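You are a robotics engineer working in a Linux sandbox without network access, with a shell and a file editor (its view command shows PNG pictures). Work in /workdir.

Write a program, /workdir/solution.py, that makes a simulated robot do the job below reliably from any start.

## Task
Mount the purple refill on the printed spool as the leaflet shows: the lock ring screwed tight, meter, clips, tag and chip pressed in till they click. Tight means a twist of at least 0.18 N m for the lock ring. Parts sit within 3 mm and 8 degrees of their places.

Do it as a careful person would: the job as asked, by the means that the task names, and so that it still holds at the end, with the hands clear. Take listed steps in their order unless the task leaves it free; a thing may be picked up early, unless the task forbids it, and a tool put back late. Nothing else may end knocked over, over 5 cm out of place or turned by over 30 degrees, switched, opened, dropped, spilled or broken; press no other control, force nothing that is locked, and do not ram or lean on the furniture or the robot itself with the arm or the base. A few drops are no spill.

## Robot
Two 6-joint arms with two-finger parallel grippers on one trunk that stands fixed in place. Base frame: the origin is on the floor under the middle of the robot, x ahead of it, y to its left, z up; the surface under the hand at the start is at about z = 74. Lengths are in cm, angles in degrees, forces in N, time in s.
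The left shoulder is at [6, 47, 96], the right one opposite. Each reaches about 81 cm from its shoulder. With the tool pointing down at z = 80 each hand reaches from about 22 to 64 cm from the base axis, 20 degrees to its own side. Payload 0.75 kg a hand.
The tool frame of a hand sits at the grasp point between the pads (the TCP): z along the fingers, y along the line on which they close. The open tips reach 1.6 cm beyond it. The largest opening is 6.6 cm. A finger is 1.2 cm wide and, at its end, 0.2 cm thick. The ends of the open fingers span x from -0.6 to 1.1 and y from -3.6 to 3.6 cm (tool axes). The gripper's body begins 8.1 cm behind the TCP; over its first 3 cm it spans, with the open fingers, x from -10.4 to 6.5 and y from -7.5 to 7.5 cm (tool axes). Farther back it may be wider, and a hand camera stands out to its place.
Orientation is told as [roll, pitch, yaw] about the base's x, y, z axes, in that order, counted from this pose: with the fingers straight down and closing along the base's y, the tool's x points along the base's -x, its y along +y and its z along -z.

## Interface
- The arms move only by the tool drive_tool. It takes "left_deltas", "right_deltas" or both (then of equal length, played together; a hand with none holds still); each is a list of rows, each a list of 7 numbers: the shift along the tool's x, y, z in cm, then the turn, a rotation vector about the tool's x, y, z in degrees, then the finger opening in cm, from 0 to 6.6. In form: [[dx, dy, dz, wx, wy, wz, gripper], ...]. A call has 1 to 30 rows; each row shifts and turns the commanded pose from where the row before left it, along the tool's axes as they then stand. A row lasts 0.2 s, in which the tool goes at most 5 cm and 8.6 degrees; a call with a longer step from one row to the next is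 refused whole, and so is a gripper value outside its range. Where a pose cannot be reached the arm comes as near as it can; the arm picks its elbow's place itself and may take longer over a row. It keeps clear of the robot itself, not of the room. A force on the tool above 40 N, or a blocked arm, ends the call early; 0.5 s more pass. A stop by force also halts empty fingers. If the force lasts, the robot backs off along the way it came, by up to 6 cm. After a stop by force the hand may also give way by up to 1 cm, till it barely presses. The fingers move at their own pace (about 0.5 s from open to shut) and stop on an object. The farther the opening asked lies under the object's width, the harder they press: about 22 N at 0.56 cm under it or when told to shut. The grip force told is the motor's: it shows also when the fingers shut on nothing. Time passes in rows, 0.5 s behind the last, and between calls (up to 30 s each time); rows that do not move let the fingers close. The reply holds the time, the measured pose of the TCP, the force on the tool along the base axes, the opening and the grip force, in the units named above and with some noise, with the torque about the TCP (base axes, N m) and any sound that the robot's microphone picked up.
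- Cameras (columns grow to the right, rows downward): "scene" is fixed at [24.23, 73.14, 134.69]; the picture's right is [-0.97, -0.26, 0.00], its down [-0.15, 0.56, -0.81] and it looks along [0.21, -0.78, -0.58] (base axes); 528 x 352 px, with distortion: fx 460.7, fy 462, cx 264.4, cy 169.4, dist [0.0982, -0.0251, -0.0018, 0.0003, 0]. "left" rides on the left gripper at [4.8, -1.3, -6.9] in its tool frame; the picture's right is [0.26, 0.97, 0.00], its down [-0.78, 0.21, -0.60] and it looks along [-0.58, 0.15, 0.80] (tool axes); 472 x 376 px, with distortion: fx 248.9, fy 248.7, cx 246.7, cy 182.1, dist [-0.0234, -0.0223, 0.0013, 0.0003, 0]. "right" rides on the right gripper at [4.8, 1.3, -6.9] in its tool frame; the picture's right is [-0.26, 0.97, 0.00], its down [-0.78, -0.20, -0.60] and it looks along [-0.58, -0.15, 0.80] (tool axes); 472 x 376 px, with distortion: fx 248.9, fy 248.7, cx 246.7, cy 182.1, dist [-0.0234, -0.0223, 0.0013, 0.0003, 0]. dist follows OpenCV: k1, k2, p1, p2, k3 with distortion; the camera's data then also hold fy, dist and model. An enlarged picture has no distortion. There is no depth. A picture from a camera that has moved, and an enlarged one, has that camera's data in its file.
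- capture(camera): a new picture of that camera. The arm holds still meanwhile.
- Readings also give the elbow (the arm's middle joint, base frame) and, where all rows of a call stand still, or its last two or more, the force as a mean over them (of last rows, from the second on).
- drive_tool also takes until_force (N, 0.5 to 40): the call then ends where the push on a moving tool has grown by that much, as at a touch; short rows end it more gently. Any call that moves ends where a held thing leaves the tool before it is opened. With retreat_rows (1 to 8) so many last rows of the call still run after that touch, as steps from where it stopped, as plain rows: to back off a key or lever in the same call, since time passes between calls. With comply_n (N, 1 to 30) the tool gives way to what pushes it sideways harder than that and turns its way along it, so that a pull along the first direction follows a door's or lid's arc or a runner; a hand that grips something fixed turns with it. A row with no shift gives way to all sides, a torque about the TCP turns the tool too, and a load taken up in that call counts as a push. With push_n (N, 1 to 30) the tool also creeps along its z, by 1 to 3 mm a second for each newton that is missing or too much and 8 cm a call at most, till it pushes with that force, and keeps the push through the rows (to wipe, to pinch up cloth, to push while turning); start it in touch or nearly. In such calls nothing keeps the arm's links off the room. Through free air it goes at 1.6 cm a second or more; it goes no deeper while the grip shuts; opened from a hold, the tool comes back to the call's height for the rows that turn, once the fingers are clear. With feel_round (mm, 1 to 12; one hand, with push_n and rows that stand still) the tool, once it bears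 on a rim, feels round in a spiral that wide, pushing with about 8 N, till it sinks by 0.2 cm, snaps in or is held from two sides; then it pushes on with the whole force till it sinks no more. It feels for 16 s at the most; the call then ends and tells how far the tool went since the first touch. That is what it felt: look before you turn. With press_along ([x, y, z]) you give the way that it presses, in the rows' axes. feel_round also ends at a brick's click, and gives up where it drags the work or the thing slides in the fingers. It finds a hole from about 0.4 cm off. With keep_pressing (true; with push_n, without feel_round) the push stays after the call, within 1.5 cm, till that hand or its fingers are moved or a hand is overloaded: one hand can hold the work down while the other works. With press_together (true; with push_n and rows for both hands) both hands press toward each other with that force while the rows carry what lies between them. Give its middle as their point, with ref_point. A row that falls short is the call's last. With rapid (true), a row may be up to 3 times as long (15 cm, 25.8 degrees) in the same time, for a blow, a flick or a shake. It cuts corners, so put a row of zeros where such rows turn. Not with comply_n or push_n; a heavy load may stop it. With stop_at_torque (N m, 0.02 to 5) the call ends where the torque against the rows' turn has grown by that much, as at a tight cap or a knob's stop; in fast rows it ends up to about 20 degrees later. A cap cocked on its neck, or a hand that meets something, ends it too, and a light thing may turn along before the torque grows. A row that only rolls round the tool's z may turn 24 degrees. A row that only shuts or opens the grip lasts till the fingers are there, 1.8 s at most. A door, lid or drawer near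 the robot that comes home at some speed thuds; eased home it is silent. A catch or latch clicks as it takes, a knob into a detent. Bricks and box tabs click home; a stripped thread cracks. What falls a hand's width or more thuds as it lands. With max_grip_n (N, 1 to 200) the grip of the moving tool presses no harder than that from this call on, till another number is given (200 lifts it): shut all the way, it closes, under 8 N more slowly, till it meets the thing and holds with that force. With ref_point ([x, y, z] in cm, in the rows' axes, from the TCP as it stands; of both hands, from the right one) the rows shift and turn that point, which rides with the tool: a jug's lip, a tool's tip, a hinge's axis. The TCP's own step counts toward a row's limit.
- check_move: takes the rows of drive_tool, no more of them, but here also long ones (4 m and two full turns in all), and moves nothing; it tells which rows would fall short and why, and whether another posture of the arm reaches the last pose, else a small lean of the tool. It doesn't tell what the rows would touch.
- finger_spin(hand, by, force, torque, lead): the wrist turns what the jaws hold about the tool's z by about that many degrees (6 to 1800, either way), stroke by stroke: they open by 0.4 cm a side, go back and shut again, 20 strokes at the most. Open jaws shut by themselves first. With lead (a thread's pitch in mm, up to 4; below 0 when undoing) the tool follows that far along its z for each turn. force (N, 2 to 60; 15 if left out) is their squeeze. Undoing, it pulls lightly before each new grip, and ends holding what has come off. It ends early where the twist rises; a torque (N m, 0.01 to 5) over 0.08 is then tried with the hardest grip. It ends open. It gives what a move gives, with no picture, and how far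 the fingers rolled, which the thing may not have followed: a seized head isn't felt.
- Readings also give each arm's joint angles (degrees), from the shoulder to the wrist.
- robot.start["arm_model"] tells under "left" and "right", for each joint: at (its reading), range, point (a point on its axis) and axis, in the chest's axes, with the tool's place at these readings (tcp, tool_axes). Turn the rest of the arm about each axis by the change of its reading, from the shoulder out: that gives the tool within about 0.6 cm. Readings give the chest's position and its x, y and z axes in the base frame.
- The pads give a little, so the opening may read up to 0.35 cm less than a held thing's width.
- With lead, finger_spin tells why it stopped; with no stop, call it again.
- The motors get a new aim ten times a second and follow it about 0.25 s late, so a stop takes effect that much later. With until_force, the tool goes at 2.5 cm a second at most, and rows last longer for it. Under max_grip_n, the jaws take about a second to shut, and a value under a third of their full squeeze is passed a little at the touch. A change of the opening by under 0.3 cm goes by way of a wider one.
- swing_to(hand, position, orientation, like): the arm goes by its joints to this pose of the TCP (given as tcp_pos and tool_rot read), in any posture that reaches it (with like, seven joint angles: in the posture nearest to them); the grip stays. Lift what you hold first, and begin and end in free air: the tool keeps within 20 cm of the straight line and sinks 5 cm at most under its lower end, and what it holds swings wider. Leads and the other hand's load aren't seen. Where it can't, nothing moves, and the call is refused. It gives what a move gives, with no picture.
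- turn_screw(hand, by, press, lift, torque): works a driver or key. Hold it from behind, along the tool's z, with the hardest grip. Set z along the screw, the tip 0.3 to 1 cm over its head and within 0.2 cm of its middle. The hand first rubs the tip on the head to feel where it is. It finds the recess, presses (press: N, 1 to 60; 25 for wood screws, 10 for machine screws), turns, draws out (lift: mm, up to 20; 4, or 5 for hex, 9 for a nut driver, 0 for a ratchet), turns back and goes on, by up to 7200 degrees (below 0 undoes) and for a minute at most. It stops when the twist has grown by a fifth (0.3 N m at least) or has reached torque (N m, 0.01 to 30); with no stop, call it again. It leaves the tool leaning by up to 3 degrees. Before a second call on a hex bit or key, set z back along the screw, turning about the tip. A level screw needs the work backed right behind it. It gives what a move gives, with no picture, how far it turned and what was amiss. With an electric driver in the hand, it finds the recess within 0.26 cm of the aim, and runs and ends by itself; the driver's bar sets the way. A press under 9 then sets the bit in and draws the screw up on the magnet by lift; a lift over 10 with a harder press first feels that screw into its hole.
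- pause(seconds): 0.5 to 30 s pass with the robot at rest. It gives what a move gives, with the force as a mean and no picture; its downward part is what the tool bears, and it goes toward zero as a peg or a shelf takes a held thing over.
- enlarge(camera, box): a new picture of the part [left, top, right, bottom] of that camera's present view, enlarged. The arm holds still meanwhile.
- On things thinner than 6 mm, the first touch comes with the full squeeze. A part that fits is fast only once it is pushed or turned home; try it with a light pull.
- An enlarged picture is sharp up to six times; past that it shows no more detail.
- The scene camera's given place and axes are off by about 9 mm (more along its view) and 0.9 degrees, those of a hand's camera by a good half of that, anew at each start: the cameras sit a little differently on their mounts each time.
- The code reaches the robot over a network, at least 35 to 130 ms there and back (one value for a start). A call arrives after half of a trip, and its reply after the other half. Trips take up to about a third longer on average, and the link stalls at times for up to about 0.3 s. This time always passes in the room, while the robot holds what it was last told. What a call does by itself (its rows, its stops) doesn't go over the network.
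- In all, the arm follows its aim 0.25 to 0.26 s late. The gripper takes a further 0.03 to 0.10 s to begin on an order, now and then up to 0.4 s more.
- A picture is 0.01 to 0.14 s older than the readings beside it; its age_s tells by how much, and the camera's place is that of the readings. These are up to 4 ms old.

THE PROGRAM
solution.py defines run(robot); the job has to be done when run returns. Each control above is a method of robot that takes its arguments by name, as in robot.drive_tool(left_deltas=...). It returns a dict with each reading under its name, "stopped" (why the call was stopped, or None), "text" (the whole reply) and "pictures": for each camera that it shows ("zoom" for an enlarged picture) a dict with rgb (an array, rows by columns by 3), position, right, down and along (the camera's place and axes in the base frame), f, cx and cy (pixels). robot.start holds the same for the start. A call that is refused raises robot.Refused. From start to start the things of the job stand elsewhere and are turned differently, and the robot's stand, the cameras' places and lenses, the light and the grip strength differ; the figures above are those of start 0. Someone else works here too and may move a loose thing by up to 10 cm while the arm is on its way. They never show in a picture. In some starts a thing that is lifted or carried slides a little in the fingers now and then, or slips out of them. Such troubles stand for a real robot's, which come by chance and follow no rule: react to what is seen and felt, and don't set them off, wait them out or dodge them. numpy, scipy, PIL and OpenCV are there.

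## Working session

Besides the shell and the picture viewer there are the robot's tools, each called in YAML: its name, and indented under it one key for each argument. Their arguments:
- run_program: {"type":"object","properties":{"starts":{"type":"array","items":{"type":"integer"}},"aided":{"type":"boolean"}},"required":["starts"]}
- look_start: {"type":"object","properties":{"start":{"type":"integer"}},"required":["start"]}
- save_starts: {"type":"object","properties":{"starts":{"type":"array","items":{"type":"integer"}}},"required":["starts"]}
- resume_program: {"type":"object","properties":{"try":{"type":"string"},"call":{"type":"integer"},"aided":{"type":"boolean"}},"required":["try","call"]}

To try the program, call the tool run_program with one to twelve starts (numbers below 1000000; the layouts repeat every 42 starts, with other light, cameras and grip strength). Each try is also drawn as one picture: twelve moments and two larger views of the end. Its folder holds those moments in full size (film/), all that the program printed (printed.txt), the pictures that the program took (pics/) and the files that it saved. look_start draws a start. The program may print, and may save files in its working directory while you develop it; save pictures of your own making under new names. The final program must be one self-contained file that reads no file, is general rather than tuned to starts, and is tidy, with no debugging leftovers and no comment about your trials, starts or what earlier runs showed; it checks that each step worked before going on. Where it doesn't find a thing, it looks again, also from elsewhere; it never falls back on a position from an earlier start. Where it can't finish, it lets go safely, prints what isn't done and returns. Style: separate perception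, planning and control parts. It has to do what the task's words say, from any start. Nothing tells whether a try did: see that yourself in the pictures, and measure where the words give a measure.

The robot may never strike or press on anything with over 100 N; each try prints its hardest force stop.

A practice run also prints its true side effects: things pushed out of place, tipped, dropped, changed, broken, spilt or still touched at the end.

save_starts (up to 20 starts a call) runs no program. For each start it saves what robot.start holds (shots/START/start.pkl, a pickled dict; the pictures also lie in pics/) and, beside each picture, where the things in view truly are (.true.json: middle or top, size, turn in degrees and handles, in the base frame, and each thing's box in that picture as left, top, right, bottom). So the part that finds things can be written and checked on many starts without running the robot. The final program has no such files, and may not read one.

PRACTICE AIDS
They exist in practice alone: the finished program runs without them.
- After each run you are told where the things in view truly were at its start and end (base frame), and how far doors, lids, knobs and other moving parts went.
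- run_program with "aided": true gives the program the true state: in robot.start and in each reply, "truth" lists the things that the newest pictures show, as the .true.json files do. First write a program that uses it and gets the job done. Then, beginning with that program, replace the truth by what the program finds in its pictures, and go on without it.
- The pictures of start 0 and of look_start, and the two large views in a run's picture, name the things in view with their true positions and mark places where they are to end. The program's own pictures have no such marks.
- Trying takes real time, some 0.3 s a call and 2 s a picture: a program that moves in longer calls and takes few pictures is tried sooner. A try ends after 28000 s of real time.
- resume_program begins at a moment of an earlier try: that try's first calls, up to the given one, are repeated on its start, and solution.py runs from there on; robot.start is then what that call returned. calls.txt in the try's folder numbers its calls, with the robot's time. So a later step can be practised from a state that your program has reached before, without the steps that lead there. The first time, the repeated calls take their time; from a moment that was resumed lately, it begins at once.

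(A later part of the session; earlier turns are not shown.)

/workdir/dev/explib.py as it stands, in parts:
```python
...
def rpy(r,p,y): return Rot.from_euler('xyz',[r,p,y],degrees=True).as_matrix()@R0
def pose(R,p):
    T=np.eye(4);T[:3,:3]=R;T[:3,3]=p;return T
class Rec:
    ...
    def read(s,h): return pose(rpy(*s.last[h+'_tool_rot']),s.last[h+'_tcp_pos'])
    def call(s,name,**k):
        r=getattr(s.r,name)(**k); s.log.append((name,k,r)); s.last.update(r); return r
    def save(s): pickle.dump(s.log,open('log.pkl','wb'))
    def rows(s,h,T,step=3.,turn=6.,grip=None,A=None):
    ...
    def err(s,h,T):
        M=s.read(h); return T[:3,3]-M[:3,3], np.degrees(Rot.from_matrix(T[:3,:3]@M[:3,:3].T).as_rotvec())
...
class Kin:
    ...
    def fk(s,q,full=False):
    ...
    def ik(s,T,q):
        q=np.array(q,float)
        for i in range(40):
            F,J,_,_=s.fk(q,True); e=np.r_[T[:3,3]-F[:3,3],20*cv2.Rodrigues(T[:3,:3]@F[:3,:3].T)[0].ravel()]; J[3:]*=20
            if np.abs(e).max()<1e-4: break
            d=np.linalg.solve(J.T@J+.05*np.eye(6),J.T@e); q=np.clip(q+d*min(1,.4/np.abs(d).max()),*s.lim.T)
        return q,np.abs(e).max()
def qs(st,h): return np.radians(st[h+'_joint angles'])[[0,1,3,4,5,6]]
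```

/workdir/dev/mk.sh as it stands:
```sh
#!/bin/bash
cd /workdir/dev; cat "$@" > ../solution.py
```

run_program:
  starts: [2,7,10]
  aided: true

```text
start 2: the program ran to its end; ended at 79 s after 72 calls; force stops 0; side effects: none; picture: runs/007_start2/film.png
truly, at the start (base frame, cm): spool hub middle [39.0, 1.2, 77.5], turned -90.0 degrees; refill coil middle [47.7, 21.0, 76.1], turned 34.0 degrees; spool flange middle [47.2, -16.8, 74.6], turned 4.0 degrees; desiccant pod middle [32.9, -17.7, 76.8], turned -81.0 degrees; lock ring middle [24.0, -6.0, 74.6], turned -111.0 degrees; humidity meter middle [27.1, 12.8, 74.8], turned 82.0 degrees; filament clip middle [27.3, 19.8, 74.6], turned 164.0 degrees; filament clip middle [32.5, 21.8, 74.6], turned 42.0 degrees; material tag middle [24.5, -20.2, 74.6], turned -111.0 degrees; colour chip middle [55.1, -4.9, 74.6], turned 128.0 degrees; blue pulley middle [37.0, 33.0, 74.8], turned 90.0 degrees; folded blue t-shirt middle [55.0, -44.8, 77.1], turned -89.0 degrees; leaflet middle [71.5, 0.4, 87.3], turned -78.0 degrees; folded blue t-shirt middle [55.8, -44.3, 75.0], turned -91.0 degrees; brown mailer right inner wall middle [32.3, 42.9, 74.1], turned to -0.0 degrees (shut 90.0, open 0.0)
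truly, at the end (base frame, cm): spool hub middle [39.0, 1.2, 77.5], turned -90.0 degrees; refill coil middle [47.7, 21.0, 76.1], turned 34.0 degrees; spool flange middle [47.2, -16.8, 74.6], turned 4.0 degrees; desiccant pod middle [32.9, -17.7, 76.8], turned -81.0 degrees; lock ring middle [24.0, -6.0, 74.6], turned -111.0 degrees; humidity meter middle [27.1, 12.8, 74.8], turned 82.0 degrees; filament clip middle [27.3, 19.8, 74.6], turned 164.0 degrees; filament clip middle [32.5, 21.8, 74.6], turned 42.0 degrees; material tag middle [24.5, -20.2, 74.6], turned -111.0 degrees; colour chip middle [55.1, -4.9, 74.6], turned 128.0 degrees; blue pulley middle [37.0, 33.0, 74.8], turned 90.0 degrees; brown mailer right inner wall middle [32.3, 42.9, 74.1], turned to -0.0 degrees (shut 90.0, open 0.0); leaflet middle [71.5, 0.4, 87.3], turned -78.0 degrees; brown mailer right wall top middle [32.3, 46.2, 74.1], turned to -0.0 degrees (shut 90.0, open 0.0); brown mailer right outer wall middle [32.3, 49.6, 74.1], turned to -0.0 degrees (shut 90.0, open 0.0); brown mailer right back ear middle [40.3, 50.8, 74.1], turned to 0.0 degrees (shut 90.0, open 0.0)
truly, parts that move: brown mailer right inner wall turns from 90 (shut) to 0 (open) degrees: -0 at the start, -0 to -0 on the way, -0 at the end; brown mailer right wall top turns from 90 (shut) to 0 (open) degrees: -0 at the start, -0 to -0 on the way, -0 at the end; brown mailer right outer wall turns from 90 (shut) to 0 (open) degrees: -0 at the start, -0 to -0 on the way, -0 at the end; brown mailer right back ear turns from 90 (shut) to 0 (open) degrees: 0 at the start, 0 to 0 on the way, 0 at the end; brown mailer right front ear turns from 90 (shut) to 0 (open) degrees: -0 at the start, -0 to -0 on the way, -0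 at the end

start 7: the program ran to its end; ended at 75 s after 72 calls; force stops 0; side effects: none; picture: runs/007_start7/film.png
truly, at the start (base frame, cm): spool hub middle [55.3, 0.1, 77.5], turned -81.0 degrees; refill coil middle [56.9, 19.0, 76.1], turned 120.0 degrees; spool flange middle [58.9, -19.2, 74.6], turned -127.0 degrees; desiccant pod middle [44.3, 17.9, 76.8], turned -2.0 degrees; lock ring middle [39.7, -1.7, 74.6], turned -96.0 degrees; humidity meter middle [37.3, 17.0, 74.8], turned 130.0 degrees; filament clip middle [42.9, -23.3, 74.6], turned -80.0 degrees; filament clip middle [40.8, 10.1, 74.6], turned 47.0 degrees; material tag middle [46.4, -19.4, 74.6], turned 81.0 degrees; colour chip middle [39.0, -14.7, 74.6], turned 52.0 degrees; folded blue t-shirt middle [70.0, -44.8, 77.1], turned -89.0 degrees; blue pulley middle [52.0, 33.0, 74.8], turned 90.0 degrees; folded blue t-shirt middle [70.8, -44.3, 75.0], turned -91.0 degrees; brown mailer right inner wall middle [47.3, 42.9, 74.1], turned to -0.0 degrees (shut 90.0, open 0.0)
truly, at the end (base frame, cm): spool hub middle [55.3, 0.1, 77.5], turned -81.0 degrees; refill coil middle [56.9, 19.0, 76.1], turned 120.0 degrees; spool flange middle [58.9, -19.2, 74.6], turned -127.0 degrees; desiccant pod middle [44.3, 17.9, 76.8], turned -2.0 degrees; lock ring middle [39.7, -1.7, 74.6], turned -96.0 degrees; humidity meter middle [37.3, 17.0, 74.8], turned 130.0 degrees; filament clip middle [42.9, -23.3, 74.6], turned -80.0 degrees; filament clip middle [40.8, 10.1, 74.6], turned 47.0 degrees; material tag middle [46.4, -19.4, 74.6], turned 81.0 degrees; colour chip middle [39.0, -14.7, 74.6], turned 52.0 degrees; blue pulley middle [52.0, 33.0, 74.8], turned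 90.0 degrees; brown mailer right inner wall middle [47.3, 42.9, 74.1], turned to -0.0 degrees (shut 90.0, open 0.0); brown mailer right wall top middle [47.3, 46.2, 74.1], turned to -0.0 degrees (shut 90.0, open 0.0); brown mailer right front ear middle [39.2, 50.8, 74.1], turned to -0.0 degrees (shut 90.0, open 0.0); brown mailer right outer wall middle [47.3, 49.6, 74.1], turned to -0.0 degrees (shut 90.0, open 0.0); brown mailer right back ear middle [55.4, 50.8, 74.1], turned to 0.0 degrees (shut 90.0, open 0.0)
truly, parts that move: brown mailer right inner wall turns from 90 (shut) to 0 (open) degrees: -0 at the start, -0 to -0 on the way, -0 at the end; brown mailer right wall top turns from 90 (shut) to 0 (open) degrees: -0 at the start, -0 to -0 on the way, -0 at the end; brown mailer right front ear turns from 90 (shut) to 0 (open) degrees: -0 at the start, -0 to -0 on the way, -0 at the end; brown mailer right outer wall turns from 90 (shut) to 0 (open) degrees: -0 at the start, -0 to -0 on the way, -0 at the end; brown mailer right back ear turns from 90 (shut) to 0 (open) degrees: 0 at the start, 0 to 0 on the way, 0 at the end

start 10: the program ran to its end; ended at 72 s after 72 calls; force stops 0; side effects: none; picture: runs/007_start10/film.png
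truly, at the start (base frame, cm): spool hub middle [47.5, 12.7, 77.5], turned 135.0 degrees; refill coil middle [49.6, 30.9, 76.1], turned 83.0 degrees; spool flange middle [51.6, -6.2, 74.6], turned 94.0 degrees; desiccant pod middle [32.2, 15.9, 76.8], turned 23.0 degrees; lock ring middle [26.9, 2.3, 74.6], turned -94.0 degrees; humidity meter middle [28.2, 37.0, 74.8], turned -142.0 degrees; filament clip middle [31.2, -3.8, 74.6], turned 89.0 degrees; filament clip middle [34.7, -8.0, 74.6], turned 135.0 degrees; material tag middle [38.4, -13.7, 74.6], turned 54.0 degrees; colour chip middle [33.4, 2.0, 74.6], turned 120.0 degrees; blue pulley middle [42.0, 43.0, 74.8], turned 90.0 degrees; folded blue t-shirt middle [60.0, -34.8, 77.1], turned -89.0 degrees; folded blue t-shirt middle [60.8, -34.3, 75.0], turned -91.0 degrees; leaflet middle [72.7, 10.6, 87.3], turned -83.0 degrees
truly, at the end (base frame, cm): spool hub middle [47.5, 12.7, 77.5], turned 135.0 degrees; refill coil middle [49.6, 30.9, 76.1], turned 83.0 degrees; spool flange middle [51.6, -6.2, 74.6], turned 94.0 degrees; desiccant pod middle [32.2, 15.9, 76.8], turned 23.0 degrees; lock ring middle [26.9, 2.3, 74.6], turned -94.0 degrees; humidity meter middle [28.2, 37.0, 74.8], turned -142.0 degrees; filament clip middle [31.2, -3.8, 74.6], turned 89.0 degrees; filament clip middle [34.7, -8.0, 74.6], turned 135.0 degrees; material tag middle [38.4, -13.7, 74.6], turned 54.0 degrees; colour chip middle [33.4, 2.0, 74.6], turned 120.0 degrees; blue pulley middle [42.0, 43.0, 74.8], turned 90.0 degrees; leaflet middle [72.7, 10.6, 87.3], turned -83.0 degrees; folded blue t-shirt middle [60.0, -34.8, 77.1], turned -89.0 degrees; folded blue t-shirt middle [60.8, -34.3, 75.0], turned -91.0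 degrees; brown mailer right inner wall middle [37.3, 52.9, 74.1], turned to -0.0 degrees (shut 90.0, open 0.0); brown mailer right wall top middle [37.3, 56.2, 74.1], turned to -0.0 degrees (shut 90.0, open 0.0)
truly, parts that move: brown mailer right inner wall turns from 90 (shut) to 0 (open) degrees: -0 at the start, -0 to -0 on the way, -0 at the end; brown mailer right wall top turns from 90 (shut) to 0 (open) degrees: -0 at the start, -0 to -0 on the way, -0 at the end; brown mailer right outer wall turns from 90 (shut) to 0 (open) degrees: -0 at the start, -0 to -0 on the way, -0 at the end
```

```bash
cd /workdir/dev; ls -l --time-style=full-iso ../runs/*/log.pkl | tail -3; cat > f1.py <<'E'
import pickle,glob,numpy as np
from scipy.optimize import least_squares
np.set_printoptions(precision=2,suppress=True,linewidth=170)
for f in sorted(glob.glob('../runs/*/d.pkl')):
    D=pickle.load(open(f,'rb'))
    for h in('left','right'):
        c=np.array([d[h][0] for d in D]); q=np.array([d[h][1] for d in D]); out=[]
        for j in range(6):
            def res(v):
                e=c[1:,j]-v[1]-q[:-1,j]; return q[:-1,j]+v[2]*e+(1-v[2])*(e-np.clip(e,-v[0],v[0]))-q[1:,j]
            s=least_squares(res,[.3,0,0.05]); out.append([*s.x,s.fun.std()])
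        o=np.array(out).T; print(f[8:18],h,'d',o[0],'b',o[1],'leak',o[2],'sd',o[3])
E
python3 f1.py
```

```text
-rw-r--r-- 1 agent agent  1968539 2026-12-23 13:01:43.048175709 +0000 ../runs/007_start10/log.pkl
-rw-r--r-- 1 agent agent  1979109 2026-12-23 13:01:45.001437189 +0000 ../runs/007_start2/log.pkl
-rw-r--r-- 1 agent agent  1986445 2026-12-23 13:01:41.320175787 +0000 ../runs/007_start7/log.pkl
007_start1 left d [0.21 0.82 0.44 0.45 0.33 0.39] b [-0.04 -0.32  0.08 -0.26  0.03  0.04] leak [0.31 0.06 0.18 0.68 0.5  0.59] sd [0.08 0.05 0.11 0.12 0.13 0.16]
007_start1 right d [0.14 0.95 0.68 0.34 0.28 0.23] b [ 0.07 -0.51  0.13 -0.13 -0.12  0.06] leak [0.06 0.04 0.51 0.48 0.43 0.45] sd [0.07 0.07 0.2  0.09 0.19 0.14]
007_start2 left d [0.21 0.68 0.45 0.3  0.37 0.15] b [-0.   -0.24  0.08 -0.33  0.06  0.19] leak [0.13 0.04 0.11 0.56 0.35 0.11] sd [0.05 0.06 0.08 0.12 0.12 0.15]
007_start2 right d [0.12 1.02 0.52 0.25 0.27 0.27] b [ 0.02 -0.98  0.69  0.12 -0.48 -0.06] leak [0.07 0.03 0.32 0.45 0.34 0.48] sd [0.08 0.08 0.16 0.1  0.19 0.13]
007_start7 left d [0.21 0.78 0.5  0.32 0.31 0.35] b [ 0.08 -0.14 -0.07 -0.5   0.15  0.29] leak [0.12 0.05 0.26 0.45 0.29 0.55] sd [0.06 0.05 0.09 0.1  0.12 0.14]
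007_start7 right d [0.13 1.03 0.25 0.24 0.35 0.23] b [ 0.   -0.93  0.47  0.4  -0.33 -0.11] leak [0.18 0.05 0.53 0.37 0.56 0.4 ] sd [0.07 0.09 0.18 0.11 0.2  0.11]
```

```bash
cd /workdir/dev; cat > f2.py <<'E'
import pickle,glob,numpy as np,cv2
im=np.full((3*300,6*300,3),255,np.uint8)
for r,(f,h) in enumerate([('../runs/007_start2/d.pkl','left'),('../runs/007_start7/d.pkl','right'),('../runs/007_start10/d.pkl','left')]):
    D=pickle.load(open(f,'rb'))
    c=np.array([d[h][0] for d in D]); q=np.array([d[h][1] for d in D])
    for j in range(6):
        o=np.array([j*300+150,r*300+150]); cv2.line(im,(o[0]-140,o[1]),(o[0]+140,o[1]),(0,0,0)); cv2.line(im,(o[0],o[1]-140),(o[0],o[1]+140),(0,0,0))
        for i in range(1,len(D)):
            x=q[i,j]-q[i-1,j]; y=c[i,j]-q[i,j]
            cv2.circle(im,(int(o[0]+x*130),int(o[1]-y*(80 if j==1 else 130))),3,(255,0,0) if i<35 else (0,0,255),-1)
cv2.imwrite('/tmp/a.png',im)
E
python3 f2.py
```

```text
(no output)
```

View /tmp/a.png

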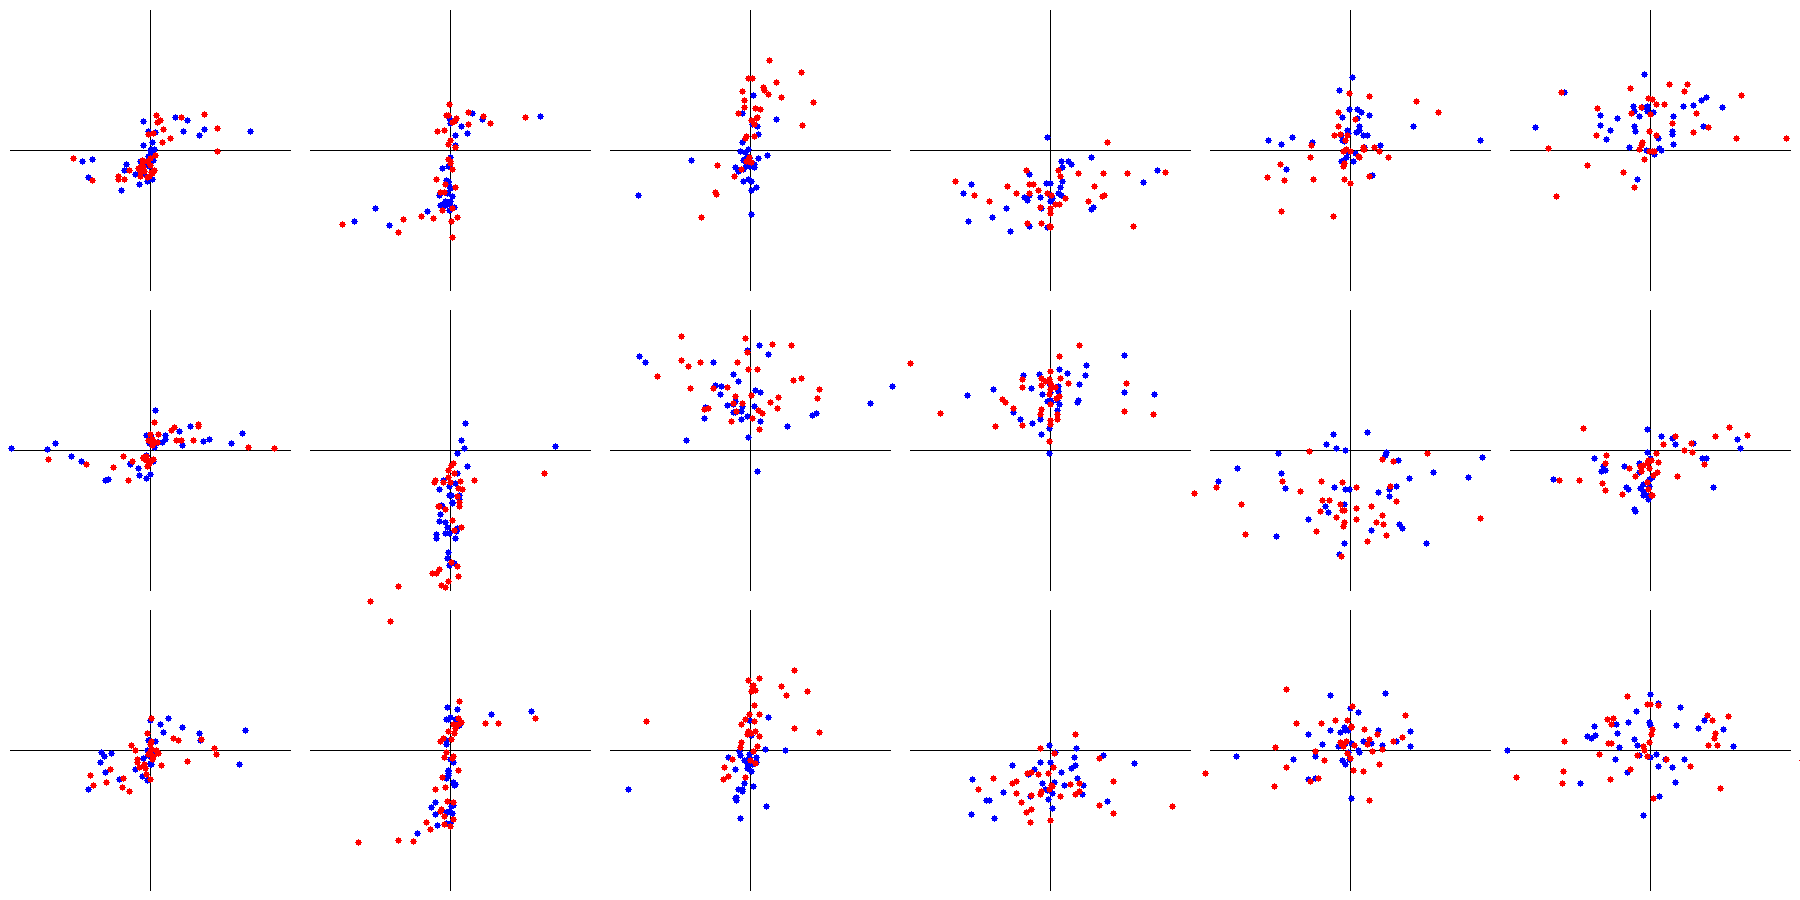

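```bash
cd /workdir/dev; cat > f3.py <<'E'
from explib import *
for run,h in [('007_start2','left'),('007_start7','right')]:
    D=pickle.load(open(f'../runs/{run}/d.pkl','rb')); L=pickle.load(open(f'../runs/{run}/log.pkl','rb'))
    c=np.array([d[h][0] for d in D]); q=np.array([d[h][1] for d in D]); J=np.degrees([qs(l[2],h) for l in L[3:]])
    print('ik vs joints',(J-q).std(0), J.mean(0))
    lag=(c-q)[1:]; dc=np.diff(c,axis=0); dq=np.diff(q,axis=0)
    for j in range(6):
        A=np.c_[np.tanh(dq[:,j]/.1),dq[:,j],np.delete(lag,j,1),np.ones(len(lag))]; w=np.linalg.lstsq(A,lag[:,j],rcond=None)[0]; print(j,w,(A@w-lag[:,j]).std().round(3))
    for i in range(36,50): print(c[i]-c[i-1],q[i]-q[i-1],c[i]-q[i],D[i][h][2])
E
python3 f3.py
```

```text
ik vs joints [0.04 0.04 0.06 0.04 0.06 0.05] [ 38.65  14.56 105.09   0.53  59.83  38.53]
0 [ 0.17 -0.04  0.07 -0.09 -0.24  0.04 -0.06 -0.08] 0.09
1 [ 0.37  0.24  1.01  0.06  0.18  0.41  0.21 -0.19] 0.329
2 [ 0.16  0.39 -0.13  0.04 -0.07 -0.65 -0.04  0.08] 0.187
3 [ 0.1  -0.1  -0.21  0.03 -0.08  0.09 -0.45 -0.25] 0.114
4 [-0.02  0.2   0.04  0.09 -0.26  0.12 -0.05  0.14] 0.163
5 [ 0.03  0.1  -0.19  0.08 -0.1  -0.74 -0.05 -0.04] 0.147
[ 0.44  0.04  0.   -0.17  0.15  0.01] [ 0.24 -0.01  0.01  0.   -0.   -0.06] [ 0.25 -0.12 -0.1  -0.45  0.44  0.06] [0.1, 0.1, -0.5]
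[0.43 0.18 0.   0.03 0.44 1.07] [ 0.52 -0.01 -0.01 -0.16  0.51  0.7 ] [ 0.17  0.07 -0.09 -0.27  0.37  0.42] [-0.1, -0.6, -0.6]
[0.1  0.92 0.03 0.68 0.6  0.04] [ 0.11  0.58 -0.01  0.59  0.68  0.11] [ 0.16  0.4  -0.05 -0.18  0.29  0.35] [-1.9, 1.9, 0.3]
[-0.05  0.04  0.11 -0.22 -0.   -0.38] [-0.01  0.05 -0.03 -0.09  0.05 -0.07] [ 0.12  0.39  0.09 -0.31  0.24  0.03] [-1.1, 0.7, -0.5]
[-0.12  0.26  0.5   0.2   0.   -0.05] [ 0.05  0.31  0.11  0.08  0.3  -0.  ] [-0.05  0.33  0.48 -0.2  -0.06 -0.01] [-1.1, 1.0, 0.1]
[ 0.56  0.14  0.09 -0.19  0.   -1.07] [ 0.52  0.15  0.11 -0.13 -0.05 -0.72] [-0.01  0.32  0.46 -0.27 -0.01 -0.36] [0.2, -0.8, 1.6]
[-0.3   0.28 -0.22  0.17  0.    0.06] [-0.16  0.14  0.04  0.3   0.   -0.41] [-0.15  0.46  0.2  -0.4  -0.01  0.11] [-1.7, 0.4, 1.2]
[ 0.4   0.1   0.37 -0.53  0.    0.28] [ 0.16 -0.    0.14 -0.58 -0.12  0.05] [ 0.09  0.57  0.43 -0.35  0.11  0.35] [0.6, 0.1, 1.2]
[-0.74 -0.99 -0.65 -0.28 -0.29  0.3 ] [-0.59  0.04 -0.07 -0.07 -0.05  0.15] [-0.06 -0.47 -0.15 -0.56 -0.13  0.5 ] [0.2, -0.6, -0.5]
[ 0.01  0.25 -0.22  0.19 -0.02  0.28] [ 0.    0.02 -0.25  0.04 -0.04  0.29] [-0.06 -0.24 -0.12 -0.42 -0.1   0.5 ] [-1.4, 1.7, -0.6]
[-0.38 -0.75  0.48  0.66  0.31  0.12] [-0.24 -0.13  0.04  0.41  0.19  0.45] [-0.2  -0.86  0.32 -0.18  0.02  0.17] [2.8, -2.9, -0.2]
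[-0.27  0.04 -0.08  0.89  0.   -0.94] [-0.24 -0.06  0.01  0.89  0.07 -0.78] [-0.23 -0.76  0.22 -0.17 -0.05  0.01] [1.9, -1.8, -1.1]
[-0.45 -0.31 -0.03  0.08  0.   -0.09] [-0.45  0.02 -0.09  0.07  0.15 -0.08] [-0.23 -1.09  0.28 -0.16 -0.2   0.  ] [1.1, -0.3, -1.9]
[-0.19  0.05 -0.37 -0.18 -0.17 -0.38] [-0.2  -0.22  0.01 -0.18 -0.31 -0.2 ] [-0.23 -0.83 -0.1  -0.15 -0.06 -0.18] [2.4, -1.9, -1.7]
ik vs joints [0.03 0.05 0.07 0.04 0.06 0.04] [45.41 43.65 53.54  0.99 82.82 44.75]
0 [ 0.17 -0.16 -0.01  0.   -0.12  0.01 -0.02  0.03] 0.075
1 [ 0.15  1.19 -0.57 -0.26  0.12  0.32 -0.15 -0.64] 0.429
2 [ 0.02  0.01 -0.12 -0.02 -0.16 -0.42  0.09  0.36] 0.184
3 [ 0.08 -0.03 -0.29  0.03 -0.07 -0.1   0.02  0.44] 0.143
4 [ 0.05 -0.05  0.17  0.07 -0.51 -0.11  0.29  0.01] 0.198
5 [ 0.13 -0.1  -0.28 -0.02 -0.03 -0.09  0.07 -0.07] 0.129
[-0.28 -0.28 -0.14 -0.17  0.27  0.34] [-0.    0.07 -0.13  0.    0.33  0.2 ] [-0.1  -0.65  0.35  0.22 -0.09  0.1 ] [0.1, 0.6, -0.1]
[ 0.46 -0.14  0.02 -0.24 -0.39 -0.09] [ 0.19 -0.08  0.09 -0.21  0.05  0.21] [ 0.17 -0.71  0.28  0.19 -0.54 -0.2 ] [-2.4, -2.2, -0.9]
[ 0.8   0.36 -0.21  0.13  0.01 -0.12] [ 0.96 -0.01 -0.14 -0.22 -0.06 -0.11] [ 0.02 -0.34  0.22  0.54 -0.47 -0.2 ] [-2.0, -3.1, -1.3]
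[ 0.07  0.16  0.04  0.07  0.15 -0.14] [ 0.01  0.01  0.02  0.   -0.31  0.01] [ 0.07 -0.19  0.24  0.61 -0.01 -0.35] [1.2, 1.0, -0.2]
[ 0.5   0.63 -0.07 -0.41 -0.59  0.08] [ 0.37  0.73 -0.47 -0.07 -0.04 -0.02] [ 0.19 -0.29  0.64  0.27 -0.56 -0.25] [-3.4, -4.0, 0.0]
[ 0.12  0.01 -0.69  0.77 -0.69 -0.08] [ 0.24 -0.01 -0.35  0.23 -0.83  0.02] [ 0.07 -0.26  0.31  0.81 -0.42 -0.35] [-2.7, -4.6, -1.2]
[-0.33 -0.15  0.42 -0.32 -0.21  0.  ] [-0.2   0.06 -0.02  0.07 -0.1  -0.51] [-0.05 -0.48  0.75  0.41 -0.52  0.16] [1.1, 0.6, 0.7]
[-0.8   0.34  1.15 -0.38  0.03  0.7 ] [-0.78  0.03  1.23 -0.36 -0.07  0.75] [-0.07 -0.17  0.67  0.39 -0.42  0.11] [0.8, 1.3, 1.9]
[ 0.13 -0.62  0.28  0.71  0.6   0.5 ] [-0.01 -0.09  0.4   0.59  0.25  0.5 ] [ 0.07 -0.7   0.55  0.51 -0.07  0.11] [2.4, 1.7, 0.3]
[ 0.12 -0.27  0.03  0.   -0.28 -0.14] [ 0.07  0.03 -0.09  0.    0.2   0.07] [ 0.12 -1.01  0.68  0.51 -0.56 -0.1 ] [-0.8, -0.9, -0.4]
[-0.03  0.12 -0.37  0.    0.52  0.47] [ 0.02  0.09 -0.17  0.01  0.36  0.32] [ 0.08 -0.97  0.48  0.5  -0.39  0.05] [-0.6, -2.7, -2.1]
[ 0.2   0.78  0.34  0.    0.02 -0.99] [ 0.21  0.19 -0.03 -0.03  0.28 -0.7 ] [ 0.07 -0.39  0.86  0.53 -0.66 -0.24] [-3.7, -4.8, -0.9]
[ 0.24 -0.07 -0.18  0.   -0.23 -0.54] [ 0.16 -0.05  0.06  0.05 -0.06 -0.54] [ 0.15 -0.4   0.62  0.48 -0.82 -0.23] [-3.3, -3.4, 0.2]
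[-0.74 -0.23 -0.27  0.    0.19  0.  ] [-0.49  0.08 -0.52 -0.07 -0.05 -0.06] [-0.11 -0.71  0.87  0.55 -0.59 -0.17] [1.8, 1.7, 1.7]
```

```bash
cd /workdir/dev && cat > e5.py <<'E'
def run(robot):
    s=Rec(robot); H=('left','right'); rng=np.random.default_rng(int(abs(robot.start['left_tcp_pos'][0])*100))
    K={h:Kin(robot.start,h) for h in H}; data=[]
    Q={h:K[h].ik(s.read(h),qs(s.last,h))[0] for h in H}; lag={h:np.zeros(6) for h in H}
    VAR={'A':None,'C':[.15,.7,.4,.08,.08,.08],'D':[.12,.55,.3,0,0,0]}
    def step(goal,var,first):
        a={}; dc={}
        for h in H:
            d=np.radians(VAR[var] or VAR['C'])
            qc=K[h].ik(s.cmd[h],Q[h])[0]
            if var=='A':
                e,w=s.err(h,goal[h]); C=s.cmd[h].copy(); C[:3,3]+=e
                if first: C[:3,:3]=Rot.from_rotvec(np.radians(w)).as_matrix()@C[:3,:3]
            else:
                dq=K[h].ik(goal[h],Q[h])[0]-Q[h]
                wgt=np.clip(np.abs(dq)/np.radians([.04,.12,.15,.1,.1,.1]),0,1)
                C=K[h].fk(qc+dq+wgt*(np.sign(dq)*d-lag[h]))
            dc[h]=K[h].ik(C,qc)[0]-qc
            a[h+'_deltas']=s.rows(h,C,4,8); s.cmd[h]=C
        n=max(map(len,a.values()))
        for r in a.values(): r+=[[0,0,0,0,0,0,6.6]]*(n-len(r))
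        s.call('drive_tool',**a)
        for h in H:
            d=np.radians(VAR[var] or VAR['C'])
            q=K[h].ik(s.read(h),Q[h])[0]; dq=q-Q[h]; Q[h]=q
            lag[h]=np.clip(lag[h]+dc[h]-dq,-d,d); m=np.abs(dq)>np.radians(.15); lag[h][m]=(np.sign(dq)*d)[m]
        return {h:np.r_[s.err(h,goal[h])] for h in H}
    try:
        for i in range(12):
            var='ACD'[i%3]; G={}
            for h,sg in zip(H,(1,-1)):
                r=rng.uniform(40,56); an=np.radians(rng.uniform(20,38)); G[h]=pose(rpy(0,0,-sg*40+rng.uniform(-50,50)),[6+r*np.cos(an),sg*(47-r*np.sin(an)),0])
                G[h][0,3]=min(G[h][0,3],48)
            E=[]
            for k,z in enumerate([92,86.5,86.2,85.9,85.6,85.3,85.0,84.7]):
                for h in H: G[h][2,3]=z
                E.append(step(G,var,k<3))
            data.append((var,E))
        pickle.dump(data,open('d.pkl','wb'))
    finally: s.save()
E
./mk.sh explib.py e5.py
cat > f4.py <<'E'
import pickle,glob,numpy as np,sys
np.set_printoptions(precision=2,suppress=True,linewidth=170)
A={}
for f in sorted(glob.glob(f'../runs/{sys.argv[1]}*/d.pkl')):
    for var,E in pickle.load(open(f,'rb')):
        for h in('left','right'): A.setdefault(var,[]).append([e[h] for e in E])
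for v,a in A.items():
    a=np.array(a); lat=np.hypot(a[...,0],a[...,1]); print(v,'lat mean',lat.mean(0),'max',lat.max(0),'\n   z rms',np.sqrt((a[...,2]**2).mean(0)),'rot',np.linalg.norm(a[...,3:],axis=2).mean(0))
E
```

```text
(no output)
```

run_program:
  starts: [3,7]
  aided: true

```text
start 3: the program ran to its end; ended at 92 s after 96 calls; force stops 0; side effects: none; picture: runs/008_start3/film.png
truly, at the start (base frame, cm): spool hub middle [57.6, 7.6, 77.5], turned 172.0 degrees; refill coil middle [59.0, 30.2, 76.1], turned 7.0 degrees; spool flange middle [55.8, -10.6, 74.6], turned 180.0 degrees; desiccant pod middle [32.3, 19.3, 76.8], turned -102.0 degrees; lock ring middle [35.2, -2.7, 74.6], turned -85.0 degrees; humidity meter middle [38.8, 18.5, 74.8], turned -4.0 degrees; filament clip middle [41.0, -7.7, 74.6], turned 141.0 degrees; filament clip middle [45.8, 2.2, 74.6], turned 174.0 degrees; material tag middle [44.5, 18.0, 74.6], turned -105.0 degrees; colour chip middle [37.7, 4.3, 74.6], turned 108.0 degrees; blue pulley middle [47.0, 43.0, 74.8], turned 90.0 degrees; brown mailer right inner wall middle [42.3, 52.9, 74.1], turned to -0.0 degrees (shut 90.0, open 0.0)
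truly, at the end (base frame, cm): spool hub middle [57.6, 7.6, 77.5], turned 172.0 degrees; refill coil middle [59.0, 30.2, 76.1], turned 7.0 degrees; spool flange middle [55.8, -10.6, 74.6], turned 180.0 degrees; desiccant pod middle [32.3, 19.3, 76.8], turned -102.0 degrees; lock ring middle [35.2, -2.7, 74.6], turned -85.0 degrees; humidity meter middle [38.8, 18.5, 74.8], turned -4.0 degrees; filament clip middle [41.0, -7.7, 74.6], turned 141.0 degrees; filament clip middle [45.8, 2.2, 74.6], turned 174.0 degrees; material tag middle [44.5, 18.0, 74.6], turned -105.0 degrees; colour chip middle [37.7, 4.3, 74.6], turned 108.0 degrees; folded blue t-shirt middle [65.0, -34.8, 77.1], turned -89.0 degrees; folded blue t-shirt middle [65.8, -34.3, 75.0], turned -91.0 degrees; brown mailer right inner wall middle [42.3, 52.9, 74.1], turned to -0.0 degrees (shut 90.0, open 0.0); brown mailer right wall top middle [42.3, 56.2, 74.1], turned to -0.0 degrees (shut 90.0, open 0.0); brown mailer right outer wall middle [42.3, 59.6, 74.1], turned to -0.0 degrees (shut 90.0, open 0.0); brown mailer right front ear middle [34.2, 60.8, 74.1], turned to -0.0 degrees (shut 90.0, open 0.0)
truly, parts that move: brown mailer right inner wall turns from 90 (shut) to 0 (open) degrees: -0 at the start, -0 to -0 on the way, -0 at the end; brown mailer right wall top turns from 90 (shut) to 0 (open) degrees: -0 at the start, -0 to -0 on the way, -0 at the end; brown mailer right outer wall turns from 90 (shut) to 0 (open) degrees: -0 at the start, -0 to -0 on the way, -0 at the end; brown mailer right front ear turns from 90 (shut) to 0 (open) degrees: -0 at the start, -0 to -0 on the way, -0 at the end

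start 7: the program ran to its end; ended at 93 s after 96 calls; force stops 0; side effects: none; picture: runs/008_start7/film.png
truly, at the start (base frame, cm): spool hub middle [55.3, 0.1, 77.5], turned -81.0 degrees; refill coil middle [56.9, 19.0, 76.1], turned 120.0 degrees; spool flange middle [58.9, -19.2, 74.6], turned -127.0 degrees; desiccant pod middle [44.3, 17.9, 76.8], turned -2.0 degrees; lock ring middle [39.7, -1.7, 74.6], turned -96.0 degrees; humidity meter middle [37.3, 17.0, 74.8], turned 130.0 degrees; filament clip middle [42.9, -23.3, 74.6], turned -80.0 degrees; filament clip middle [40.8, 10.1, 74.6], turned 47.0 degrees; material tag middle [46.4, -19.4, 74.6], turned 81.0 degrees; colour chip middle [39.0, -14.7, 74.6], turned 52.0 degrees; folded blue t-shirt middle [70.0, -44.8, 77.1], turned -89.0 degrees; blue pulley middle [52.0, 33.0, 74.8], turned 90.0 degrees; folded blue t-shirt middle [70.8, -44.3, 75.0], turned -91.0 degrees; brown mailer right inner wall middle [47.3, 42.9, 74.1], turned to -0.0 degrees (shut 90.0, open 0.0)
truly, at the end (base frame, cm): spool hub middle [55.3, 0.1, 77.5], turned -81.0 degrees; refill coil middle [56.9, 19.0, 76.1], turned 120.0 degrees; spool flange middle [58.9, -19.2, 74.6], turned -127.0 degrees; desiccant pod middle [44.3, 17.9, 76.8], turned -2.0 degrees; lock ring middle [39.7, -1.7, 74.6], turned -96.0 degrees; humidity meter middle [37.3, 17.0, 74.8], turned 130.0 degrees; filament clip middle [42.9, -23.3, 74.6], turned -80.0 degrees; filament clip middle [40.8, 10.1, 74.6], turned 47.0 degrees; material tag middle [46.4, -19.4, 74.6], turned 81.0 degrees; colour chip middle [39.0, -14.7, 74.6], turned 52.0 degrees; blue pulley middle [52.0, 33.0, 74.8], turned 90.0 degrees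; brown mailer right inner wall middle [47.3, 42.9, 74.1], turned to -0.0 degrees (shut 90.0, open 0.0); brown mailer right wall top middle [47.3, 46.2, 74.1], turned to -0.0 degrees (shut 90.0, open 0.0); brown mailer right outer wall middle [47.3, 49.6, 74.1], turned to -0.0 degrees (shut 90.0, open 0.0); brown mailer right back ear middle [55.4, 50.8, 74.1], turned to 0.0 degrees (shut 90.0, open 0.0); brown mailer right front ear middle [39.2, 50.8, 74.1], turned to -0.0 degrees (shut 90.0, open 0.0)
truly, parts that move: brown mailer right inner wall turns from 90 (shut) to 0 (open) degrees: -0 at the start, -0 to -0 on the way, -0 at the end; brown mailer right wall top turns from 90 (shut) to 0 (open) degrees: -0 at the start, -0 to -0 on the way, -0 at the end; brown mailer right outer wall turns from 90 (shut) to 0 (open) degrees: -0 at the start, -0 to -0 on the way, -0 at the end; brown mailer right back ear turns from 90 (shut) to 0 (open) degrees: 0 at the start, 0 to 0 on the way, 0 at the end; brown mailer right front ear turns from 90 (shut) to 0 (open) degrees: -0 at the start, -0 to -0 on the way, -0 at the end
```

```bash
cd /workdir/dev; python3 f4.py 008
```

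```text
A lat mean [0.32 0.23 0.1  0.09 0.08 0.09 0.09 0.09] max [0.58 0.48 0.19 0.18 0.22 0.22 0.25 0.24] 
   z rms [0.95 1.02 0.13 0.06 0.09 0.08 0.06 0.09] rot [0.89 0.83 0.34 0.36 0.37 0.35 0.35 0.31]
C lat mean [0.13 0.16 0.1  0.1  0.1  0.12 0.08 0.08] max [0.26 0.34 0.19 0.21 0.26 0.26 0.33 0.15] 
   z rms [0.23 0.2  0.14 0.1  0.13 0.1  0.07 0.1 ] rot [0.39 0.32 0.32 0.32 0.31 0.33 0.26 0.27]
D lat mean [0.17 0.15 0.09 0.08 0.1  0.08 0.07 0.08] max [0.35 0.39 0.21 0.15 0.17 0.17 0.14 0.15] 
   z rms [0.22 0.43 0.1  0.08 0.08 0.1  0.08 0.1 ] rot [0.49 0.35 0.3  0.29 0.25 0.24 0.26 0.24]
```

```bash
cd /workdir/dev; cat > f5.py <<'E'
from explib import *
run='008_start3'
D=pickle.load(open(f'../runs/{run}/d.pkl','rb')); L=pickle.load(open(f'../runs/{run}/log.pkl','rb'))
S=L[0][2]
for h in ('left',):
    K=Kin(S,h); C=pose(rpy(*S[h+'_tool_rot']),S[h+'_tcp_pos']); qc=K.ik(C,qs(S,h))[0]; q=qc.copy()
    for i,(n,k,r) in enumerate(L[1:]):
        for row in k[h+'_deltas']: C=C@pose(Rot.from_rotvec(np.radians(row[3:6])).as_matrix(),row[:3])
        qc2=K.ik(C,qs(r,h))[0]; q2=K.ik(pose(rpy(*r[h+'_tool_rot']),r[h+'_tcp_pos']),qs(r,h))[0]
        var,E=D[i//8]; e=E[i%8][h]; u=np.array(r[h+'_tcp_pos'][:2])-K.pt[1][:2]; u/=np.linalg.norm(u)
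        if i%8>1 and i//8 in(0,2,3,5,6): print(var,i%8,np.degrees(qc2-qc),np.degrees(q2-q),np.degrees(qc2-q2),np.array([e[:2]@u,e[0]*-u[1]+e[1]*u[0],e[2]]))
        qc,q=qc2,q2
E
python3 f5.py
```

```text
A 2 [ 0.08  0.39  0.14 -0.    0.01 -0.1 ] [-0.    0.27  0.35  0.18 -0.47 -0.37] [ 0.21  0.48  0.25 -0.27  0.01 -0.04] [-0.08 -0.01  0.  ]
A 3 [ 0.01  0.09  0.46 -0.   -0.55  0.01] [ 0.02  0.07  0.57  0.   -0.64  0.01] [ 0.2   0.5   0.14 -0.27  0.11 -0.04] [0.02 0.01 0.04]
A 4 [-0.01  0.25  0.09 -0.   -0.34 -0.01] [ 0.02  0.02  0.26  0.   -0.27  0.02] [ 0.18  0.73 -0.02 -0.27  0.04 -0.07] [ 0.07  0.02 -0.12]
A 5 [-0.03  0.47  0.02 -0.   -0.49 -0.03] [ 0.01  0.62 -0.06 -0.02 -0.34  0.02] [ 0.14  0.58  0.06 -0.25 -0.12 -0.11] [0.03 0.02 0.09]
A 6 [-0.03  0.23  0.01 -0.   -0.25 -0.03] [-0.01  0.3   0.07  0.06 -0.51 -0.04] [ 0.12  0.51 -0.   -0.31  0.14 -0.1 ] [-0.05  0.03  0.09]
A 7 [-0.04  0.09  0.28 -0.   -0.37 -0.04] [ 0.01  0.17 -0.04 -0.04 -0.22 -0.08] [ 0.08  0.43  0.31 -0.27  0.   -0.06] [-0.11  0.03 -0.08]
D 2 [ 0.09  0.77  0.19 -0.25 -0.96  0.31] [ 0.1   0.86  0.11 -0.25 -0.75  0.32] [ 0.31  0.39  0.44 -0.71 -0.53  0.5 ] [0.04 0.01 0.03]
D 3 [-0.05  0.19  0.27  0.   -0.68 -0.01] [ 0.17  0.03  0.37 -0.3  -0.93  0.41] [ 0.09  0.55  0.33 -0.41 -0.28  0.08] [-0.06  0.04 -0.08]
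D 4 [-0.41  0.44  0.08  0.31 -0.21 -0.42] [-0.08  0.28  0.33  0.36 -0.43 -0.35] [-0.25  0.71  0.09 -0.46 -0.05  0.01] [ 0.04  0.09 -0.01]
D 5 [-0.1   0.44 -0.34 -0.05 -0.23 -0.07] [-0.19  0.71  0.01 -0.01 -0.05 -0.18] [-0.16  0.43 -0.26 -0.5  -0.24  0.13] [ 0.16 -0.06  0.25]
D 6 [ 0.33  0.01  0.32 -0.05 -0.64  0.11] [ 0.02  0.16 -0.14 -0.05 -0.33  0.04] [ 0.15  0.28  0.2  -0.5  -0.54  0.2 ] [-0.01 -0.06  0.01]
D 7 [ 0.07  0.14  0.4   0.   -0.76  0.07] [-0.02  0.1   0.04  0.06 -0.5  -0.04] [ 0.24  0.31  0.56 -0.56 -0.81  0.32] [-0.14 -0.05 -0.19]
A 2 [-0.1   1.84  0.1  -0.26 -1.19  0.05] [-0.    1.68  0.51 -0.32 -2.07  0.06] [ 0.21  0.49 -0.02 -0.51  0.42  0.46] [-0.1   0.05  0.07]
A 3 [-0.07  0.08  0.39 -0.   -0.47 -0.06] [ 0.03  0.08  0.47 -0.06 -0.42  0.17] [ 0.11  0.49 -0.1  -0.45  0.37  0.22] [0.07 0.06 0.04]
A 4 [-0.08  0.37 -0.02 -0.   -0.35 -0.07] [-0.03  0.14  0.06  0.06 -0.33 -0.06] [ 0.06  0.71 -0.17 -0.52  0.36  0.21] [ 0.01  0.05 -0.13]
A 5 [-0.07  0.46  0.21 -0.   -0.67 -0.07] [-0.01  0.43 -0.    0.   -0.42 -0.01] [-0.    0.75  0.04 -0.52  0.11  0.16] [-0.06  0.04 -0.12]
A 6 [-0.06  0.35  0.38 -0.01 -0.73 -0.05] [-0.02  0.2   0.7  -0.   -0.9  -0.02] [-0.05  0.9  -0.27 -0.53  0.28  0.12] [0.11 0.03 0.03]
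A 7 [-0.04  0.45 -0.15 -0.   -0.31 -0.04] [ 0.02  0.63  0.1   0.01 -0.19  0.02] [-0.12  0.73 -0.52 -0.54  0.15  0.07] [0.23 0.05 0.23]
D 2 [-0.36  0.92  0.4   0.11 -0.97  0.17] [ 0.    0.79  0.43  0.18 -0.94  0.04] [-0.31  0.79  0.08  0.17 -0.15 -0.19] [ 0.    0.13 -0.1 ]
D 3 [-0.13  0.37  0.17 -0.07 -0.47  0.13] [-0.02  0.65 -0.06  0.1  -0.39  0.14] [-0.42  0.5   0.31  0.   -0.23 -0.2 ] [-0.05  0.14  0.13]
D 4 [-0.1  -0.43  0.43 -0.17 -0.52 -0.01] [-0.21  0.03 -0.01 -0.08 -0.08 -0.17] [-0.31  0.04  0.75 -0.08 -0.66 -0.03] [-0.08 -0.06 -0.15]
D 5 [ 0.34  0.63  0.63 -0.08 -0.87  0.17] [-0.05  0.13  0.87 -0.01 -1.14 -0.04] [ 0.07  0.54  0.51 -0.15 -0.39  0.18] [ 0.03 -0.1   0.08]
D 6 [ 0.15  0.29 -0.3  -0.07 -0.16  0.21] [ 0.08  0.42  0.11  0.02 -0.25  0.07] [ 0.14  0.42  0.1  -0.25 -0.3   0.32] [ 0.09 -0.03  0.19]
D 7 [ 0.07  0.13  0.02 -0.1  -0.34  0.14] [ 0.01  0.37 -0.   -0.06 -0.14  0.03] [ 0.2   0.18  0.12 -0.28 -0.49  0.42] [ 0.11 -0.04  0.2 ]
A 2 [-0.15  2.13 -0.21 -0.01 -0.65 -0.07] [-0.09  2.28  0.08  0.07 -0.66 -0.13] [-0.3   0.27  0.5  -0.36 -0.54  0.1 ] [0.18 0.07 0.26]
A 3 [-0.09  0.33 -0.48 -0.    0.15 -0.09] [-0.1   0.33 -0.1  -0.07 -0.04 -0.06] [-0.28  0.28  0.12 -0.29 -0.35  0.08] [ 0.16 -0.03  0.17]
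A 4 [ 0.04  0.39 -0.38  0.   -0.01  0.04] [-0.05  0.5  -0.39  0.07  0.02 -0.08] [-0.2   0.17  0.13 -0.36 -0.38  0.2 ] [ 0.02 -0.05  0.08]
A 5 [ 0.06  0.25  0.06 -0.   -0.31  0.06] [ 0.03  0.15  0.01 -0.07 -0.28  0.06] [-0.16  0.27  0.18 -0.28 -0.4   0.2 ] [-0.04 -0.05 -0.1 ]
A 6 [ 0.06  0.31  0.35 -0.   -0.66  0.07] [-0.03  0.37  0.02  0.04 -0.8  -0.05] [-0.07  0.21  0.51 -0.32 -0.26  0.32] [-0.24 -0.06 -0.1 ]
A 7 [ 0.08  0.    0.89 -0.   -0.89  0.08] [ 0.03 -0.01  0.61 -0.03 -0.82  0.04] [-0.02  0.22  0.78 -0.29 -0.32  0.36] [-0.16 -0.05 -0.13]
```

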